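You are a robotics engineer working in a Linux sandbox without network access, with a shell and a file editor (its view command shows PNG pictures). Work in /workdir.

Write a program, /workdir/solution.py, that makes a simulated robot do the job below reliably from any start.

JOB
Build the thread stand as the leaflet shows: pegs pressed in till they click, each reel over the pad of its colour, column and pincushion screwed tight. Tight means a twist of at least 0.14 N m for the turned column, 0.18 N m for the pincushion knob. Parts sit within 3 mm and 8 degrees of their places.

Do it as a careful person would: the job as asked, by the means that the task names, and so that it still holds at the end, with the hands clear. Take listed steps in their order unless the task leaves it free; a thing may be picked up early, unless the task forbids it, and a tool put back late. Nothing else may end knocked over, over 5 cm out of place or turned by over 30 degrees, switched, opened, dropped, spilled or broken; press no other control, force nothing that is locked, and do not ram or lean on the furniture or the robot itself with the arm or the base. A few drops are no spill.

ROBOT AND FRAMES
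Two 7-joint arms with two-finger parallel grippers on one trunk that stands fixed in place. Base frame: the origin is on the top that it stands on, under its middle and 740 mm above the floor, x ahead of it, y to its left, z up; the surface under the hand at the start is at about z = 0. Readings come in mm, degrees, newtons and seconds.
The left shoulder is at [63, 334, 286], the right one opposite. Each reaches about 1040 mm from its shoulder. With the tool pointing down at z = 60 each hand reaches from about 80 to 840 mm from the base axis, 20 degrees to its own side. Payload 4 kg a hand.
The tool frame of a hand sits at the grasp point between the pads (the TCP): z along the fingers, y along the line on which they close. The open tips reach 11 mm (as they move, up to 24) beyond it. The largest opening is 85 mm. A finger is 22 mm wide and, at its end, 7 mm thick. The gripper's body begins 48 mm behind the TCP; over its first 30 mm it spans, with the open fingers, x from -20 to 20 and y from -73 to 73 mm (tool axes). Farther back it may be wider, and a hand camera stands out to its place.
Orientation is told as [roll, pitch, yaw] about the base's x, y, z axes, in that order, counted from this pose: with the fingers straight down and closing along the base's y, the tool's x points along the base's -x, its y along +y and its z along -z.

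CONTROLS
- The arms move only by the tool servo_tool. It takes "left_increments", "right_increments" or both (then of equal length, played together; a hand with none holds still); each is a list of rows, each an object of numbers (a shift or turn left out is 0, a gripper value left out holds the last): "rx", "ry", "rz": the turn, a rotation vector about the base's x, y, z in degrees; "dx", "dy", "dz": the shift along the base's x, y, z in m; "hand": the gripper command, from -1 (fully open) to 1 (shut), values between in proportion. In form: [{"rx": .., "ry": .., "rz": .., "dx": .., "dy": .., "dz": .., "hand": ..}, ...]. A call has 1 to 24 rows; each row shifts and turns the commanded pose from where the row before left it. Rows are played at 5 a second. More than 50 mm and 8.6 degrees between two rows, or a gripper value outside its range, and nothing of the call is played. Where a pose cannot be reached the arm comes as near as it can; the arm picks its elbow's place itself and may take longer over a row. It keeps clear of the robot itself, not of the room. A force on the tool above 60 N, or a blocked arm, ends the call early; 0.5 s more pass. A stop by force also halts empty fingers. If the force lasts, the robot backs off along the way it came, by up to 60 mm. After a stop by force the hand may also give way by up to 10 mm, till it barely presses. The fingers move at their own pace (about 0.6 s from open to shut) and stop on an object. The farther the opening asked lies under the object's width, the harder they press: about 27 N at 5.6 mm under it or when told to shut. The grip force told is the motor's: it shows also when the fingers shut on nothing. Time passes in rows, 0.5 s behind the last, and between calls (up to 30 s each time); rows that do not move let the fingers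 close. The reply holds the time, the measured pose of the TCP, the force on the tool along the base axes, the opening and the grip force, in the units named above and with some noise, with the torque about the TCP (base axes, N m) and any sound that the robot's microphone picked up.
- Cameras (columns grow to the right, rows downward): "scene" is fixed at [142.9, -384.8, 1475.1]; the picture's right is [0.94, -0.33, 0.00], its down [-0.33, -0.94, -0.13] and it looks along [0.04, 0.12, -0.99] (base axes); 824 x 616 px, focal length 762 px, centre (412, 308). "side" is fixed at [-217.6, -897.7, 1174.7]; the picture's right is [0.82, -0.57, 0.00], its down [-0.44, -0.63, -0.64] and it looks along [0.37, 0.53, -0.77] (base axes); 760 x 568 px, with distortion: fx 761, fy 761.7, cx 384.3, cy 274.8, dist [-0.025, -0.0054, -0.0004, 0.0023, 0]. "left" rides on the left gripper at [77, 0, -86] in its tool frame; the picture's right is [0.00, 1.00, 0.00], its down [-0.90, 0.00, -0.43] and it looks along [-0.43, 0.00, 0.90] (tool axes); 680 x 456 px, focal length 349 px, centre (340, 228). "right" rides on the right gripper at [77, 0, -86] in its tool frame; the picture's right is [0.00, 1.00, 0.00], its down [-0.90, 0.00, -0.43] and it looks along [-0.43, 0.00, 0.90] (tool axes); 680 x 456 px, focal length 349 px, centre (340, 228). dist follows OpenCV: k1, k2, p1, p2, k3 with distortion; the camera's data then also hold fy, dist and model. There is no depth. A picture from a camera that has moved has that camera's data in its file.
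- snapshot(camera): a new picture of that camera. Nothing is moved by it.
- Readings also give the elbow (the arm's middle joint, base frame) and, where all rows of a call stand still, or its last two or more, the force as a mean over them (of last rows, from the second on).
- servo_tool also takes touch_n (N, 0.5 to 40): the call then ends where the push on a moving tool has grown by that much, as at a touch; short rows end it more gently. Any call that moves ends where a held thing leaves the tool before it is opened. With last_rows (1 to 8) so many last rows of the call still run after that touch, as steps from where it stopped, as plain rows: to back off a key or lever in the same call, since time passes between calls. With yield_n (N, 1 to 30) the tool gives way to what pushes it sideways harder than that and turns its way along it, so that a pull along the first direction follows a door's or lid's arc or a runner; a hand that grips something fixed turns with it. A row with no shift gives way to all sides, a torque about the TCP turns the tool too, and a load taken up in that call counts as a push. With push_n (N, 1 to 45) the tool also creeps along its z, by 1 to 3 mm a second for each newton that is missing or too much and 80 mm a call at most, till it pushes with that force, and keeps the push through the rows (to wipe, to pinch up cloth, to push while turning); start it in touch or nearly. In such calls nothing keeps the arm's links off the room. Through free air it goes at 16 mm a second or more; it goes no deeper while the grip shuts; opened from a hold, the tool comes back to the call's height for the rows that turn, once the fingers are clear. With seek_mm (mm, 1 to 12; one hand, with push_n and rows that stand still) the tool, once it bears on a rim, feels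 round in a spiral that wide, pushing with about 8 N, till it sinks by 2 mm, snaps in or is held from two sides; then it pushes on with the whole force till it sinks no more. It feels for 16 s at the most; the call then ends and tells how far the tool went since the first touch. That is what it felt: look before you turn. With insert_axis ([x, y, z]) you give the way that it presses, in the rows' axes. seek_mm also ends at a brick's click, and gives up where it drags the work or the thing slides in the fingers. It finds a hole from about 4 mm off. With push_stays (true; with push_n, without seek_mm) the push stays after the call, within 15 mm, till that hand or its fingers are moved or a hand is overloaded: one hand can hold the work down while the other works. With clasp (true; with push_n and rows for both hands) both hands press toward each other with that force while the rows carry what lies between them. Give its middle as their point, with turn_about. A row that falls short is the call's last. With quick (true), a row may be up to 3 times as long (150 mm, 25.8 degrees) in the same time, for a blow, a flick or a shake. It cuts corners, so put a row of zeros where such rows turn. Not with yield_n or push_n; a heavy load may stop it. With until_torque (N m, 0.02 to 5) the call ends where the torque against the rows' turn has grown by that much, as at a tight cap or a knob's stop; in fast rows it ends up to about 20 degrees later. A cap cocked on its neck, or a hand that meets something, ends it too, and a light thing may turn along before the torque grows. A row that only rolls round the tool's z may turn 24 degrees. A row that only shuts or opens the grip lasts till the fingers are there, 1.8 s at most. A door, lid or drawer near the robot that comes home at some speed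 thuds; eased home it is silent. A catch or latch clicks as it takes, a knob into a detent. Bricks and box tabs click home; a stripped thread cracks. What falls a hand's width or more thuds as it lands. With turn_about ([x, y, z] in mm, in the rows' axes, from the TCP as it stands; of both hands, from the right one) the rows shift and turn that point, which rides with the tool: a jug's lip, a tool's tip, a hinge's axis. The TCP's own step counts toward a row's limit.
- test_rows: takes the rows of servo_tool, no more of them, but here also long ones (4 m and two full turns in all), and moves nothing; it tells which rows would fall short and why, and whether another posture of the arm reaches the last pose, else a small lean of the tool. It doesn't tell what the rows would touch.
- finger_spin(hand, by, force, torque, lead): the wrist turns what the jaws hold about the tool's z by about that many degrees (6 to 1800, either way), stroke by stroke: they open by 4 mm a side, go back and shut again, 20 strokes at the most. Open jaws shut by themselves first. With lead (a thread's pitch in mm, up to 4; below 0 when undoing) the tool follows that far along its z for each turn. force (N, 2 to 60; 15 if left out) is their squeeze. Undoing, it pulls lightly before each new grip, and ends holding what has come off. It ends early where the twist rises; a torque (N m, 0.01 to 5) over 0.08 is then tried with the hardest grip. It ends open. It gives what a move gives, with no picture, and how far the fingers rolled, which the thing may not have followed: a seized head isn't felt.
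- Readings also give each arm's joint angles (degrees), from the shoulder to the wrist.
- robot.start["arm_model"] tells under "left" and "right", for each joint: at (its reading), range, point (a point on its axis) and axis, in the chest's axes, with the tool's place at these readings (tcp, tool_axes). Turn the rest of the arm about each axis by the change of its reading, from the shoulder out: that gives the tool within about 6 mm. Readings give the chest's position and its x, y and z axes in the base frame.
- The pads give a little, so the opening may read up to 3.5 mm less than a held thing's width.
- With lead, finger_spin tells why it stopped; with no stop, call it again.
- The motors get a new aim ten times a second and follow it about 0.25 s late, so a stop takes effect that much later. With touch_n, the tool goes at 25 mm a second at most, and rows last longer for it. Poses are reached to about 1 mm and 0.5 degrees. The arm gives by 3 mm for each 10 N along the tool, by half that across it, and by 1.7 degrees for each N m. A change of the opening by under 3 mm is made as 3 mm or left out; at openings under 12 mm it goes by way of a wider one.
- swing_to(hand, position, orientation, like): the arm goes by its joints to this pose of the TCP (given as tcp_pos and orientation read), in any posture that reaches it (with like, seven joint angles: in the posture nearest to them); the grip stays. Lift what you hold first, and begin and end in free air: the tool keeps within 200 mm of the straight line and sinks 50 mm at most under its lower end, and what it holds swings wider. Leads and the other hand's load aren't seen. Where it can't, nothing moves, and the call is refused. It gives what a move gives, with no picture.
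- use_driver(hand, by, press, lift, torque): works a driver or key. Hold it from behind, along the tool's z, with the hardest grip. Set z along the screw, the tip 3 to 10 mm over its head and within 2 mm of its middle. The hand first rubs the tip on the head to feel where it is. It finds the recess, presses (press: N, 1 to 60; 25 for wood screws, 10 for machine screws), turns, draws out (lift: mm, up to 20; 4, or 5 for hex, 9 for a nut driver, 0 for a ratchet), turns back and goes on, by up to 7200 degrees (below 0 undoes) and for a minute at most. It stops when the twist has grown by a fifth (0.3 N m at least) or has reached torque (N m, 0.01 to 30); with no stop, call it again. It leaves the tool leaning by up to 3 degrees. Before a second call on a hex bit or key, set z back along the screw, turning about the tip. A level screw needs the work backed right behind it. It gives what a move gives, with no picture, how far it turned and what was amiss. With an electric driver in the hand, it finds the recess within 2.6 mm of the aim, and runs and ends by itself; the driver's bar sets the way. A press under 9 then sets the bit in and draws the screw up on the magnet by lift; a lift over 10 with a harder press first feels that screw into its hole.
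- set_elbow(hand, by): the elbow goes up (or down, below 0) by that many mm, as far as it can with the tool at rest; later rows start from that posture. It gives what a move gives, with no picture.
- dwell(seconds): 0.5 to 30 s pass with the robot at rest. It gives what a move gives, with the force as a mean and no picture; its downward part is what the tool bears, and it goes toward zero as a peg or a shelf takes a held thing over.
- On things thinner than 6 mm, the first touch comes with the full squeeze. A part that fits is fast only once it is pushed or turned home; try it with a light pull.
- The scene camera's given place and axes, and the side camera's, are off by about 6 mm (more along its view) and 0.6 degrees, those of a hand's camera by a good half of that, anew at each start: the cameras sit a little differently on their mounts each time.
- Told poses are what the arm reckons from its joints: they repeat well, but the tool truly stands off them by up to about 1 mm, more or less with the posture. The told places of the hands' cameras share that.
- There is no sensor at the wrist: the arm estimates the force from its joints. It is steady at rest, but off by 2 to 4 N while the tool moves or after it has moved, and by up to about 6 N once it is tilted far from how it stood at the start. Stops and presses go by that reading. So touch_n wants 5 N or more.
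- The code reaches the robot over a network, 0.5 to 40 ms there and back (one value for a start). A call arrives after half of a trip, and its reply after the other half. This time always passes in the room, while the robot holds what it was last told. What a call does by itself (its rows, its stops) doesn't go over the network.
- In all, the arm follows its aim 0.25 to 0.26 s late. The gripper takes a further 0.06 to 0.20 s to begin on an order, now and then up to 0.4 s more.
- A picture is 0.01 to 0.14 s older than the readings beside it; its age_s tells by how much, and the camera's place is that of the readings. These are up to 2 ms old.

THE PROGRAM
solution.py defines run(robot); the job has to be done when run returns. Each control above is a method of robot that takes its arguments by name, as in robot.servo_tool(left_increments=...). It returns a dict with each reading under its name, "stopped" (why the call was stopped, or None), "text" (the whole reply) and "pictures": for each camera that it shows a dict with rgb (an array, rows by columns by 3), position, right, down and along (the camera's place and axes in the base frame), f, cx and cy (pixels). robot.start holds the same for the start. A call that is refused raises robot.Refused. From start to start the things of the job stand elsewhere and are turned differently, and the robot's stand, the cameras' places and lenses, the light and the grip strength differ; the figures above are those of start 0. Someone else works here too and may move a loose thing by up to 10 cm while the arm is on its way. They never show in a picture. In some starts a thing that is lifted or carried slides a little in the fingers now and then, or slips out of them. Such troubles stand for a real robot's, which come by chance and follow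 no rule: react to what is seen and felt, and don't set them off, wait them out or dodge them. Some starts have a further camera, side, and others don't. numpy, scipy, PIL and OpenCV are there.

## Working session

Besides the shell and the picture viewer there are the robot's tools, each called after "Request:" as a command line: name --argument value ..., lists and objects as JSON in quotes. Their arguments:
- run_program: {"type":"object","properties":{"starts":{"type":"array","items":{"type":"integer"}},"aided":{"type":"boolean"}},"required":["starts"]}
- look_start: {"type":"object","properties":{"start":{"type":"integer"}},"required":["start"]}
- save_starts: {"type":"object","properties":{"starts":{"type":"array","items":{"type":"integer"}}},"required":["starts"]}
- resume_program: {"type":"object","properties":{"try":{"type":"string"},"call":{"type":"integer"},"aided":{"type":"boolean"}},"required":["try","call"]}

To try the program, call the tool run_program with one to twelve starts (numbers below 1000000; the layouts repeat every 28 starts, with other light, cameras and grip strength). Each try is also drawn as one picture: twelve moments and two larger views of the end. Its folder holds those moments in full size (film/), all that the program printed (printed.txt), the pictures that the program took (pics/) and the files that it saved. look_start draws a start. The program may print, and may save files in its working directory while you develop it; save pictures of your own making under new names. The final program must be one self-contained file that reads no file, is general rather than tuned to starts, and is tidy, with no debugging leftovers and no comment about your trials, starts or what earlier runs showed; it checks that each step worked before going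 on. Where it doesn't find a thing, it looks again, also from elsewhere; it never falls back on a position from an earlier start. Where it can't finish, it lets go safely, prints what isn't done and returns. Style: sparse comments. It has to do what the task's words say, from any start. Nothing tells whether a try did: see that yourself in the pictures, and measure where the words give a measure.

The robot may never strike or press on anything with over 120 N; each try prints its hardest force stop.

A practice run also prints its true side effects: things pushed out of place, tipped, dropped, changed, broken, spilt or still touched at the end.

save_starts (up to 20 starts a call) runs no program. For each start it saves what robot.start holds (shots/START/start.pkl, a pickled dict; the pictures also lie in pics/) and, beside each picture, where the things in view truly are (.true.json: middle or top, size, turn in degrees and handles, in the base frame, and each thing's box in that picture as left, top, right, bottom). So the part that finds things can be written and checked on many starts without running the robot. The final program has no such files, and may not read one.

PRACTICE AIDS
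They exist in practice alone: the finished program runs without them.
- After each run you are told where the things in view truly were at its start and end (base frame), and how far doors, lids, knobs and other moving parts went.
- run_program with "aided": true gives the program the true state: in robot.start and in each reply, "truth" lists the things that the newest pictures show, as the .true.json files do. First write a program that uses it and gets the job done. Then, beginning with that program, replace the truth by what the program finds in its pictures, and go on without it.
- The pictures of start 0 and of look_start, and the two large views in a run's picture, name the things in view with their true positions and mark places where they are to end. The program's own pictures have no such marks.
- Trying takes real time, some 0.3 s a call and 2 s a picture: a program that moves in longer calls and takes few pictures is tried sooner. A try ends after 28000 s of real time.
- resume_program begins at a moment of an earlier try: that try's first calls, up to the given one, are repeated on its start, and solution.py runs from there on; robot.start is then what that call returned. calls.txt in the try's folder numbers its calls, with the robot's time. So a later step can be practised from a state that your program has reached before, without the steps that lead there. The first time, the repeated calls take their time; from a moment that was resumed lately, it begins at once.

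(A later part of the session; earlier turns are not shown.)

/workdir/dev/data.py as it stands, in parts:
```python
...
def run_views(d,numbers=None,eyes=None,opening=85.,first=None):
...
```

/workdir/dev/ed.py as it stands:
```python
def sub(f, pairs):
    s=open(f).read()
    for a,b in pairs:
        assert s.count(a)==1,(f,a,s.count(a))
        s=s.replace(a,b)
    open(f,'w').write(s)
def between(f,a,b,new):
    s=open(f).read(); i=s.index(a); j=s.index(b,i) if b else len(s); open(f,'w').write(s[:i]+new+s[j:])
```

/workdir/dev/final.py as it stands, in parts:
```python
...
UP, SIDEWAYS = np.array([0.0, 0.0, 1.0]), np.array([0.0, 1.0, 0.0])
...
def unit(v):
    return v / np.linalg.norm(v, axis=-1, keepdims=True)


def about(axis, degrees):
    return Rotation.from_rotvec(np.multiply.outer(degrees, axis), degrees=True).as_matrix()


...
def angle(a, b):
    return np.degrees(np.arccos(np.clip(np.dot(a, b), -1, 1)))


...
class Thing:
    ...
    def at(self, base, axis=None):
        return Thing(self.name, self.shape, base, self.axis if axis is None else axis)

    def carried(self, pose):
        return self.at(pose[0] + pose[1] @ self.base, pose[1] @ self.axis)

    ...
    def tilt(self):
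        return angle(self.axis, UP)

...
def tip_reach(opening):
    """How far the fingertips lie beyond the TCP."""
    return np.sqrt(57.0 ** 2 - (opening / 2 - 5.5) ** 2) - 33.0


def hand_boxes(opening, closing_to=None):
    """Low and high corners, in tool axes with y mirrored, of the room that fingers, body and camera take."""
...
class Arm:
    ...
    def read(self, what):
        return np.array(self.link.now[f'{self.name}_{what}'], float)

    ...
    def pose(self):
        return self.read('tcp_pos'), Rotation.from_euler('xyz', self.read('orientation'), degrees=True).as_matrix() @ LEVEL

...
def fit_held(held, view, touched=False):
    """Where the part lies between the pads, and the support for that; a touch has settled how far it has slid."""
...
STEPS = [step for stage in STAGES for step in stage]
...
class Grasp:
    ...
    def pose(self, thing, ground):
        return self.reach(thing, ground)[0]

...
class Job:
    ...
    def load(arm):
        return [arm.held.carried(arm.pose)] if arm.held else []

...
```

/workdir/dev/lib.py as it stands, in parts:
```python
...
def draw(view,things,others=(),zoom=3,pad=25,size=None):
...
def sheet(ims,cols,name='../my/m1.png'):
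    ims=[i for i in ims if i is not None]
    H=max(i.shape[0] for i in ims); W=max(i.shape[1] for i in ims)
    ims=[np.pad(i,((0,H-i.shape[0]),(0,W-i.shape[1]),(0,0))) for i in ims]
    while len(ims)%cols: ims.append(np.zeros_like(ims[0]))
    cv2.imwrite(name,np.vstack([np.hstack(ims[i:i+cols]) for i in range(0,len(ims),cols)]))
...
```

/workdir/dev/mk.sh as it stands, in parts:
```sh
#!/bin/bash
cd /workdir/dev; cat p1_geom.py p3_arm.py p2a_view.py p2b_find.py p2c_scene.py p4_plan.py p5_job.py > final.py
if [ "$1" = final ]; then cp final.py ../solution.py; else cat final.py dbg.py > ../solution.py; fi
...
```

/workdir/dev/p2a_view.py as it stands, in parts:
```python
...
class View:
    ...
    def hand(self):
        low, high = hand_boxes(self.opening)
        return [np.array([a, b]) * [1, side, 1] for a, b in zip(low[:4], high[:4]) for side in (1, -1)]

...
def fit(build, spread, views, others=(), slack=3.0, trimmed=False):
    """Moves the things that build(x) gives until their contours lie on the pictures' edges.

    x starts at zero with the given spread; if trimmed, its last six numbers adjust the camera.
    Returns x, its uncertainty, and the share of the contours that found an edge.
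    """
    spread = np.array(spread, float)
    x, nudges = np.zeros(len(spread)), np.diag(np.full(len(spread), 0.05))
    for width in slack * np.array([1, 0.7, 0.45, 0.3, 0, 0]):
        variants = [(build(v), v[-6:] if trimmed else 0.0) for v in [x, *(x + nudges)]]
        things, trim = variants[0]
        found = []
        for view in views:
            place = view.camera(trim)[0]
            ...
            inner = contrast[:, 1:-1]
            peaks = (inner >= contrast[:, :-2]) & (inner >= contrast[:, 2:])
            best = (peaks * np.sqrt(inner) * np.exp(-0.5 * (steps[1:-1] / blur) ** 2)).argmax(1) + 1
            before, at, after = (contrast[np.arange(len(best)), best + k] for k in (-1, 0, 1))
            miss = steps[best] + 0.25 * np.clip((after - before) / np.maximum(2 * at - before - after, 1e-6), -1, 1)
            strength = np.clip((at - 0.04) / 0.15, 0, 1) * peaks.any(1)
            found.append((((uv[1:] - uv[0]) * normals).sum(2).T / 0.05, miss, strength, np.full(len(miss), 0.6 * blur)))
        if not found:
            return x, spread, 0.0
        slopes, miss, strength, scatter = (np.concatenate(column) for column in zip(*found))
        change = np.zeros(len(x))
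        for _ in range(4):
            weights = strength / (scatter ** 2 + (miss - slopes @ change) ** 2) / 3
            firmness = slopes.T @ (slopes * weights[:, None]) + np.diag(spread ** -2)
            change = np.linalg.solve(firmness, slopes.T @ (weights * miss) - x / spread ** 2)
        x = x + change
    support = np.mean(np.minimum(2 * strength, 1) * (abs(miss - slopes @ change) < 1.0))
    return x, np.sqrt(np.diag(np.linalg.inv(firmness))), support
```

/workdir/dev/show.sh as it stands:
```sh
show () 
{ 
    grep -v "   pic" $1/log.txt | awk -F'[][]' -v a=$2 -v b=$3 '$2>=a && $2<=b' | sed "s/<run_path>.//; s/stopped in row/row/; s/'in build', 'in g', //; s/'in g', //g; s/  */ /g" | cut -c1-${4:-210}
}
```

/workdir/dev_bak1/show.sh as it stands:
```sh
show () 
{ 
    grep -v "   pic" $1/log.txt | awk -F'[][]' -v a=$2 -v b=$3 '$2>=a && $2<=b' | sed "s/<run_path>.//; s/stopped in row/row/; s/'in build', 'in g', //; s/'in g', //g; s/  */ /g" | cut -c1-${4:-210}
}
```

```bash
cd /workdir/runs; . ../dev/show.sh; for s in 111 113 117 118; do echo == $s; grep -v "   pic\|swing\|set_elbow" 018_start$s/log.txt | grep -m1 -B13 "is not in its place" | sed "s/<run_path>.//; s/stopped in row/row/; s/'in build', 'in g', //; s/'in g', //g; s/  */ /g; s/(right hand): the force on the tool changed by as much as/touch/;s/(left hand): the force on the tool changed by as much as/touch/" | cut -c1-190; done
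```

```text
== 111
[91] trim right [ 3. -1.9 5.1 -0.1 0.1 -0. ] [0.95, 0.94]
[91] parts 13 yel[180, 312, 26]/16?0.97 peg[225, -279, 42]/0 peg[225, -379, 42]/0 peg[225, -329, 42]/0 peg[225, -229, 42]/0 peg[225, -429, 42]/0 whi[234, 200, 31]/0 red[300, 215, 31]/0 gre[2
[91] STEP peg in the red pad call 51
[120] grasp left spin 225.0 lean 0 False 54 q [ 63. 46. -21. 69. 16. 67. -34.]
[120] refit peg [ 223.9 -231. 42.1] t0.6 err [-1.1 -1. 0.1] tt0 S0.93 moved [-0.9 -1.7 -0. ] 2
[125] #57 servo_tool l {'touch_n': 7.0} [ 223.3 -230.6 74.5] F [-0.8 0.2 -1.5] Tz 0.17 w 20.8 
[132] carried [248.2 -66.9 22. ] spin 300.0 w 8.0 q [ 47. 33. -26. 102. 18. 49. -21.]
[132] held peg [245.7 -65.1 79.4] t7.7 err [ -2.3 0.9 -11.6] tt0 base [-6.5 1. 77.6] was [ 0.1 0. 66. ] tilt 7.2 S0.71 12
[132] foot foot [301.9 -74.4 17.5] t0.0 err [-1.1 -0.4 -0.5] tt0 turn 173.6 [0.95]
[134] #66 servo_tool l {'touch_n': 7.0} [246.7 -64.6 112.2] F [1.5 0.1 0.8] Tz -0.01 w 8.0 
[138] #70 servo_tool l {'touch_n': 7.0} [246.9 -65.5 98.6] F [0. 0. 1.1] Tz 0.18 w 8.0 row 5 touch w 
[143] foot foot [302.1 -74.4 17.5] t0.0 err [-0.9 -0.4 -0.5] tt0 turn 173.6 [0.95]
[143] height 28.8 peg [247.5 -68.4 62.8] t0.0 err [ 77.5 -20.4 58.8] tt90 [0.36, 0.34, 0.43]
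[143] TROUBLE Trouble: the peg in the red pad is not in its place ['in install', 'in click', 'in check_seat']
== 113
[85] trim right [3.6 1.5 1. 0.2 0.2 0. ] [0.93, 0.93]
[85] parts 13 red[248, 607, 25]/15?0.85 dis[273, -220, 15]/9?0.80 peg[176, -30, 42]/0 peg[176, -130, 42]/0 peg[176, -80, 42]/0 peg[176, 20, 42]/0 peg[177, -180, 42]/0 gre[253, 350, 30]/0 yel
[85] STEP peg in the red pad call 46
[104] grasp right spin 210.0 lean 0 False 54 q [ 72. 20. 1. 115. -0. 45. -11.]
[104] refit peg [176.4 19.6 41.6] t0.6 err [ 1.4 -0.4 -0.4] tt0 S0.90 moved [ 0.1 -0.4 -0.3] 2
[109] #51 servo_tool r {'touch_n': 7.0} [176. 18.9 73.2] F [0.3 0.5 0.8] Tz 0.02 w 20.7 
[115] carried [213.2 185.4 22. ] spin 75.0 w 8.1 q [73. 41. -1. 83. 1. 57. 1.]
[115] held peg [213.2 182.4 78.2] t6.5 err [ 0.2 -2.6 -12.8] tt0 base [-5.7 1.1 77.5] was [ 0.5 0. 65.4] tilt 6.4 S0.62 12
[115] foot foot [268.6 188. 17.5] t0.0 err [ 1.6 -0. -0.5] tt0 turn 182.7 [0.95]
[118] #59 servo_tool r {'touch_n': 7.0} [211.6 182.3 112.4] F [-0.1 0.8 -0.7] Tz 0.08 w 8.1 
[122] #63 servo_tool r {'touch_n': 7.0} [212.9 183.6 97.6] F [-0.9 -0.1 2.7] Tz -0.11 w 8.1 
[127] foot foot [268.3 188.2 17.5] t0.0 err [ 1.3 0.2 -0.5] tt0 turn 182.7 [0.92]
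[127] height 29.7 peg [213. 185.9 63.7] t0.0 err [63. 33.9 59.7] tt90 [0.31, 0.34, 0.36]
[127] TROUBLE Trouble: the peg in the red pad is not in its place ['in install', 'in click', 'in check_seat']
== 117
[248] #147 servo_tool r {'touch_n': 7.0} [ 383.9 -138.9 101.1] F [ 0.2 1.5 -0.8] Tz 0.19 w 7.9 
[251] #151 servo_tool r {'touch_n': 7.0} [ 384.9 -138.4 95.9] F [-1.6 1.3 0.1] Tz 0.07 w 7.9 row 4 touch 
[252] held peg [ 378.4 -141. 91.5] t20.0 err [-4.6 -2. 1.5] tt1 base [-6.7 -0.2 64. ] was [ 9.3 -0.5 63.9] tilt 10.3 S0.63 7
[252] foot foot [ 338.3 -170.5 17.5] t0.0 err [-0.7 0.5 -0.5] tt0 turn 107.3 [0.9]
[255] #155 servo_tool r {'touch_n': 7.0} [ 378.4 -141.1 98.7] F [-0.5 0.1 0.5] Tz 0.16 w 7.9 
[259] #159 servo_tool r {'touch_n': 7.0} [ 379. -141.5 95.5] F [-1.6 0.6 0.5] Tz 0.11 w 7.9 row 4 touch 
[260] held peg [ 384.3 -137.9 90.3] t0.5 err [-3.7 -1.9 -0.7] tt20 base [-5.4 -0.6 64.3] was [-6.7 -0.2 64. ] tilt 9.9 S0.55 7
[260] foot foot [ 338.8 -170. 17.5] t0.0 err [-0.2 1. -0.5] tt0 turn 107.4 [0.88]
[262] #163 servo_tool r {'touch_n': 7.0} [ 378.9 -141.8 100.5] F [0.5 0.5 1.5] Tz -0.13 w 7.9 
[264] #165 servo_tool r {'touch_n': 7.0} [ 379.2 -142. 95.6] F [0.3 0.7 1.9] Tz 0.00 w 7.9 row 3 touch 
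[279] #166 servo_tool r {'push_n': 10.0, 'seek_mm': 5.0, 'insert_axis': [0, 0, -1]} [ 390.7 -133.1 59.7] F [-0.2 0.3 2.4] Tz 0.09 w 7.6 row 4 (right hand): it sank and bears again, or is hel
[284] foot foot [ 338.8 -170.2 17.5] t0.0 err [-0.2 0.8 -0.5] tt0 turn 107.5 [0.8]
[284] height 29.9 peg [ 383.6 -138.4 63.9] t0.0 err [-32.4 -21.4 40.9] tt53 [0.25, 0.32, 0.38]
[284] TROUBLE Trouble: the peg in the white pad is not in its place ['in install', 'in click', 'in check_seat']
== 118
[137] STEP peg in the yellow pad call 68
[142] grasp left spin 150.0 lean -10 False 54 q [ 76. 61. 1. 35. -9. 87. -75.]
[142] refit peg [ 176.5 -328.1 41.8] t1.6 err [ 1.5 0.9 -0.2] tt0 S0.94 moved [-0.5 0.6 -0.2] 2
[147] #73 servo_tool l {'touch_n': 7.0} [ 178.1 -327.8 73.1] F [-0.9 -1.4 1.2] Tz -0.05 w 21.5 
[154] carried [277.4 -56.9 22. ] spin 300.0 w 8.1 q [ 53. 38. -11. 91. 7. 62. -7.]
[154] held peg [277.6 -53.7 83.1] t8.5 err [ 0.6 1.3 -7.9] tt2 base [ 2.1 -1.2 73.4] was [ 8.9 -0. 65.3] tilt -1.2 S0.78 12
[154] foot foot [ 282.9 -111. 17.5] t0.0 err [ 0.9 1. -0.5] tt0 turn 23.6 [0.96]
[157] #80 servo_tool l {'touch_n': 7.0} [276.6 -55.9 108.4] F [-0.5 -1.5 0.7] Tz 0.00 w 8.1 
[161] #84 servo_tool l {'touch_n': 7.0} [276.9 -56.1 98.2] F [-0.5 -0.9 0.4] Tz -0.10 w 8.1 row 5 touch w 
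[162] #85 servo_tool l {'touch_n': 14.0} [276.9 -56.5 98.2] F [-2.1 1.4 12.3] Tz -0.09 w 8.1 
[162] #86 servo_tool l {'touch_n': 14.0} [278.2 -58.9 96.4] F [-1.2 -0.4 17. ] Tz -0.03 w 8.1 
[168] foot foot [ 282.9 -111.3 17.5] t0.0 err [ 0.9 0.7 -0.5] tt0 turn 23.6 [0.94]
[168] height 29.2 peg [277.4 -56.7 63.2] t0.0 err [-54.6 33.3 7.2] tt0 [0.1, 0.12, 0.16]
[168] TROUBLE Trouble: the peg in the yellow pad is not in its place ['in install', 'in click', 'in check_seat']
```

```bash
cd /workdir/dev; export OMP_NUM_THREADS=1 OPENBLAS_NUM_THREADS=1; cat > held.py <<'E'
exec(open('lib.py').read())
import re
SH={s.name:s.shape for s in STEPS}
def held_views(pattern,name='peg',first=True):
    """Records of the first held fit after each carry: view, assumed hold, true middle, true tilt."""
    out=[]
    for d in sorted(glob.glob('../runs/'+pattern)):
        L=open(d+'/log.txt').read().splitlines(); trims={}; w=46; fresh=False
        for i,l in enumerate(L):
            m=re.search(r'trim (\w+) \[(.*?)\]',l)
            if m: trims[m[1]]=np.array(m[2].split(),float)
            m=re.search(r'grasp \w+ spin \S+ lean (\S+)',l)
            if m: lean=float(m[1])
            m=re.search(r'carried.* w ([\d.]+)',l)
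            if m: w=float(m[1]); fresh=True
            m=re.search(r'held (.*?) \[(.*?)\] t\S+ err \[(.*?)\] tt(\d+) base \[(.*?)\] was \[(.*?)\] tilt (\S+) S(\S+)',l)
            if m and fresh and name in m[1]:
                fresh=False
                n=int(L[i-1].split()[-2]); eyes,(v,)=run_views(os.path.basename(d),[n],opening=w)
                v.eye.trim=trims[v.name]; mid,err,base,was=(np.array(m[k].split(),float) for k in (2,3,5,6))
                ax=v.pose[1].T@UP if 'carried [' in L[i-2] or 1 else 0
                ax=unit(ax*[1,0,1])
                out.append((d[-3:]+':%d'%n,v,Thing(m[1],SH[m[1]],was,ax),mid-err,int(m[4]),float(m[8]),err))
    return out
E
cat > t32.py <<'E'
exec(open('held.py').read())
H=held_views('01[78]_start*'); pickle.dump(len(H),open('/tmp/n','wb'))
ims=[]
for s,v,held,true,tt,S,err in H:
    if np.linalg.norm(err)>4 and tt<30 or S<0.65:
        h,sup=fit_held(held,v); exp=held.carried(v.pose); print(s,tt,S,round(sup,2),'err',err,'true-assumed',(true-exp.middle)@v.pose[1])
        ims+= [draw(v,[exp],size=330,pad=35)]
print(len(H)); sheet(ims[:12],6)
E
python t32.py
```

```text
105:18 1 0.63 0.75 err [-1.2  0.7  0.8] true-assumed [ 0.13 -1.38 -0.08]
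105:29 1 0.59 0.84 err [-0.3  0.3  0.7] true-assumed [1.45 0.85 0.31]
104:28 1 0.63 0.91 err [-1.2  0.1 -0.5] true-assumed [ 2.48  1.37 -0.33]
111:20 0 0.71 0.88 err [ -2.3   0.9 -11.6] true-assumed [ 0.11 -1.17  0.2 ]
112:21 0 0.76 0.85 err [-0.4  1.1 -4.8] true-assumed [ 0.97  0.29 -0.43]
113:18 0 0.62 0.89 err [  0.2  -2.6 -12.8] true-assumed [ 0.09 -1.09 -0.05]
113:64 178 0.6 0.66 err [ 0.5 -0.8 -4.3] true-assumed [-1.23 -0.92 -0.82]
113:66 1 0.71 0.74 err [  2.1  -0.  -10.8] true-assumed [-0.52 -0.42 -0.61]
114:20 0 0.77 0.78 err [-1.4 -1.8  3.6] true-assumed [ 1.01 -1.86  0.02]
117:20 0 0.63 0.75 err [ 0.8 -0.9 -1. ] true-assumed [-1.11 -0.46 -0.99]
117:25 0 0.59 0.88 err [ -2.    1.1 -17.2] true-assumed [ 2.13  1.19 -0.42]
118:20 2 0.78 0.84 err [ 0.6  1.3 -7.9] true-assumed [-1.34  0.81 -0.07]
101
```

View /workdir/my/m1.png

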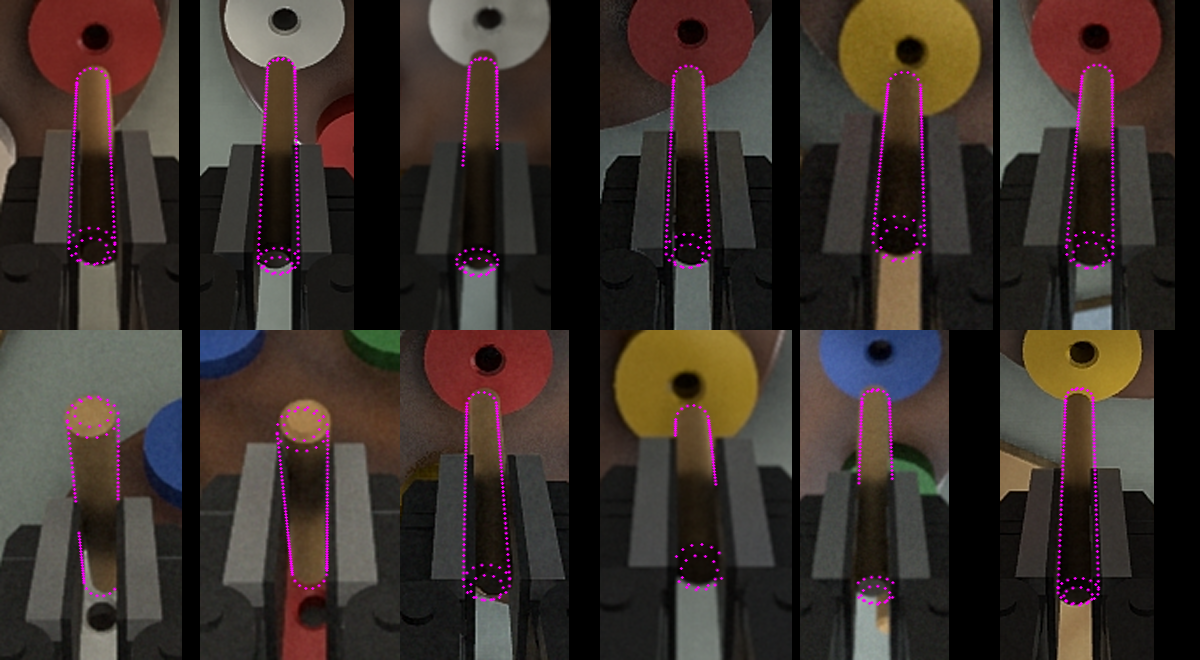

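```bash
cd /workdir/dev; export OMP_NUM_THREADS=1 OPENBLAS_NUM_THREADS=1; grep -n "fit(" p*.py | grep -v "def \|refit\|_fit" | cut -c1-120; python - <<'E'
from ed import *
sub('p2a_view.py',[("    Returns x, its uncertainty, and the share of the contours that found an edge.\n","    Returns x, and the share of the contours that found an edge: of those that each number moves, and of all.\n"),
("            return x, spread, 0.0\n","            return x, 0 * x, 0.0\n"),
("""    support = np.mean(np.minimum(2 * strength, 1) * (abs(miss - slopes @ change) < 1.0))
    return x, np.sqrt(np.diag(np.linalg.inv(firmness))), support
""","""    hits = np.minimum(2 * strength, 1) * (abs(miss - slopes @ change) < 1.0)
    return x, hits @ slopes ** 2 / ((slopes ** 2).sum(0) + 1e-6), hits.mean()
"""),
("        low, high = hand_boxes(self.opening)\n","        low, high = hand_boxes(self.opening, max(self.opening - 2.5, 0))\n")])
E
cat > t33.py <<'E'
exec(open('held.py').read())
name=sys.argv[1]; H=held_views('01[78]_start*',name); rng=np.random.default_rng(0); rows=[]
for s,v,held,true,tt,S,err in H[::int(sys.argv[2])]:
    exp=held.carried(v.pose)
    if np.linalg.norm(true-exp.middle)>3 or min(tt,180-tt)>3: continue
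    down, pads = -unit(v.pose[1][2] * [1, 0, 1]), UP * (tip_reach(held.shape.width) - 10)
    fits=[]
    for tilt in (0,6,-6,12,-12):
      for slide in (0,4,8,12,-4,-8,-12):
        def build(x):
            turn = about(SIDEWAYS, tilt + x[3])
            shift = np.cross(down, SIDEWAYS) * x[0] + SIDEWAYS * x[1] + down * (slide + x[2])
            return [held.at(pads + turn @ (held.base - pads) + shift, turn @ held.axis).carried(v.pose)]
        x,b,sup=fit(build,[1,.4,1.5,2],[v]); t=build(x)[0]
        fits.append((slide,tilt,*((t.base-exp.base)),angle(t.axis,exp.axis),sup,*b))
    rows.append((s,np.array(fits)))
pickle.dump(rows,open(f'/tmp/held_{name}.pkl','wb'))
E
(python t33.py peg 1 &  (python t33.py reel 3; python t33.py column 1; python t33.py knob 1; python t33.py dish 1); wait); cat > t34.py <<'E'
import pickle,numpy as np,sys
for name in ('peg','reel','column','knob','dish'):
    rows=pickle.load(open(f'/tmp/held_{name}.pkl','rb'))
    for lab,sc in (('sup',lambda f:f[:,6]),('slide',lambda f:f[:,9]),('mix',lambda f:(f[:,6]+f[:,9])/2),('tilt',lambda f:f[:,10]),('mix3',lambda f:(f[:,6]+f[:,9]+f[:,10])/3)):
        m=[];t=[]
        for s,f in rows:
            good=(np.linalg.norm(f[:,2:4],axis=1)<2.5)&(abs(f[:,4])<3.5); bad=np.linalg.norm(f[:,2:4],axis=1)>3.2
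            x=sc(f); m.append(x[good].max()-x[bad].max() if good.any() else -1); t.append(x[0])
        print(name,lab,len(m),'margin',np.percentile(m,[0,5,15,50]).round(2),'first',np.percentile(t,[0,5,50]).round(2))
E
python t34.py
```

```text
p2b_find.py:271:    x, _, support = fit(build, [shift, shift, rise, tilt, tilt], views, others, slack=shift)
p2b_find.py:302:        x, _, support = fit(build, [2.0 if touched else 1.0, 0.4, 0.6 if touched else 1.5, 2.0], [view])
p2b_find.py:316:        x, _, support = fit(lambda x: [thing.at(thing.base + UP * lift + x)], [0.4, 0.4, 2.0], [view], o
p2c_scene.py:74:        x, _, support = fit(lambda x: self.stand(moved(x), without), spread, views, others, slack, trimm
peg sup 93 margin [-0.37 -0.03  0.03  0.09] first [0.18 0.73 0.94]
peg slide 93 margin [-0.54 -0.18 -0.07  0.08] first [0.14 0.59 0.88]
peg mix 93 margin [-0.46 -0.07  0.03  0.11] first [0.16 0.67 0.9 ]
peg tilt 93 margin [-0.61 -0.22 -0.1   0.07] first [0.1  0.56 0.86]
peg mix3 93 margin [-0.5  -0.1   0.    0.12] first [0.14 0.65 0.88]
reel sup 28 margin [0.17 0.2  0.3  0.4 ] first [0.68 0.78 0.93]
reel slide 28 margin [0.06 0.09 0.26 0.39] first [0.61 0.68 0.91]
reel mix 28 margin [0.12 0.17 0.3  0.39] first [0.69 0.74 0.92]
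reel tilt 28 margin [0.15 0.19 0.29 0.43] first [0.52 0.65 0.91]
reel mix3 28 margin [0.14 0.19 0.3  0.42] first [0.66 0.7  0.91]
column sup 17 margin [-0.17 -0.09 -0.04  0.01] first [0.51 0.55 0.64]
column slide 17 margin [-0.16 -0.16 -0.14 -0.02] first [0.38 0.45 0.56]
column mix 17 margin [-0.15 -0.1  -0.07  0.01] first [0.5  0.5  0.58]
column tilt 17 margin [-0.42 -0.24 -0.1  -0.01] first [0.33 0.34 0.57]
column mix3 17 margin [-0.19 -0.13 -0.06  0.03] first [0.48 0.49 0.57]
knob sup 13 margin [-1.   -0.57 -0.16  0.13] first [0.47 0.5  0.64]
knob slide 13 margin [-1.   -0.6  -0.32  0.1 ] first [0.47 0.52 0.66]
knob mix 13 margin [-1.   -0.58 -0.24  0.12] first [0.5  0.5  0.65]
knob tilt 13 margin [-1.   -0.62 -0.16  0.07] first [0.43 0.44 0.63]
knob mix3 13 margin [-1.   -0.6  -0.21  0.12] first [0.48 0.48 0.64]Traceback (most recent call last):
  File "/workdir/dev/t34.py", line 8, in <module>
    x=sc(f); m.append(x[good].max()-x[bad].max() if good.any() else -1); t.append(x[0])
                                    ~~~~~~~~~~^^
    return umr_maximum(a, axis, None, out, keepdims, initial, where)
ValueError: zero-size array to reduction operation maximum which has no identity
```

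```bash
cd /workdir/dev; wc -l p*.py; cat mk.sh; ls; ls ../runs | tail -30
```

```text
  229 p1_geom.py
  158 p2a_view.py
  376 p2b_find.py
  140 p2c_scene.py
  242 p3_arm.py
  248 p4_plan.py
  557 p5_job.py
 1950 total
#!/bin/bash
cd /workdir/dev; cat p1_geom.py p3_arm.py p2a_view.py p2b_find.py p2c_scene.py p4_plan.py p5_job.py > final.py
if [ "$1" = final ]; then cp final.py ../solution.py; else cat final.py dbg.py > ../solution.py; fi
python -m pyflakes ../solution.py 2>/dev/null || python -c "compile(open('../solution.py').read(),'s','exec')"; wc -l ../solution.py
base0.py
collect.py
colours.pkl
data.py
dbg.py
dropped.pkl
drops.py
e1.py
e2.py
e3.py
e4.py
e5.py
e6.py
ed.py
f1.out
f2.out
fake.py
final.py
held.py
inject.py
lib.py
meas.py
mk.sh
mont.py
o1
o2
ortho.py
p1_geom.py
p2a_view.py
p2b_find.py
p2c_scene.py
p3_arm.py
p4_plan.py
p5_job.py
pr.sh
s1.py
shapefit.py
show.sh
t0.py
t1.py
t10.py
t11.py
t12.py
t13.py
t14.py
t15.py
t16.py
t17.py
t18.py
t19.py
t2.py
t20.py
t21.py
t22.py
t23.py
t24.py
t25.py
t26.py
t27.py
t28.py
t29.py
t3.py
t30.py
t31.py
t32.py
t33.py
t34.py
t4.py
t5.py
t6.out
t6.py
t7.py
t8.py
t9.py
t_plan.py
truthlib.py
worlds.pkl
015_start91
015_start92
015_start93
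015_start94
015_start95
015_start96
015_start97
015_start98
015_start99
016_start18
017_start100
017_start101
017_start102
017_start103
017_start104
017_start105
017_start106
017_start107
017_start108
017_start109
018_start104
018_start110
018_start111
018_start112
018_start113
018_start114
018_start115
018_start116
018_start117
018_start118
```

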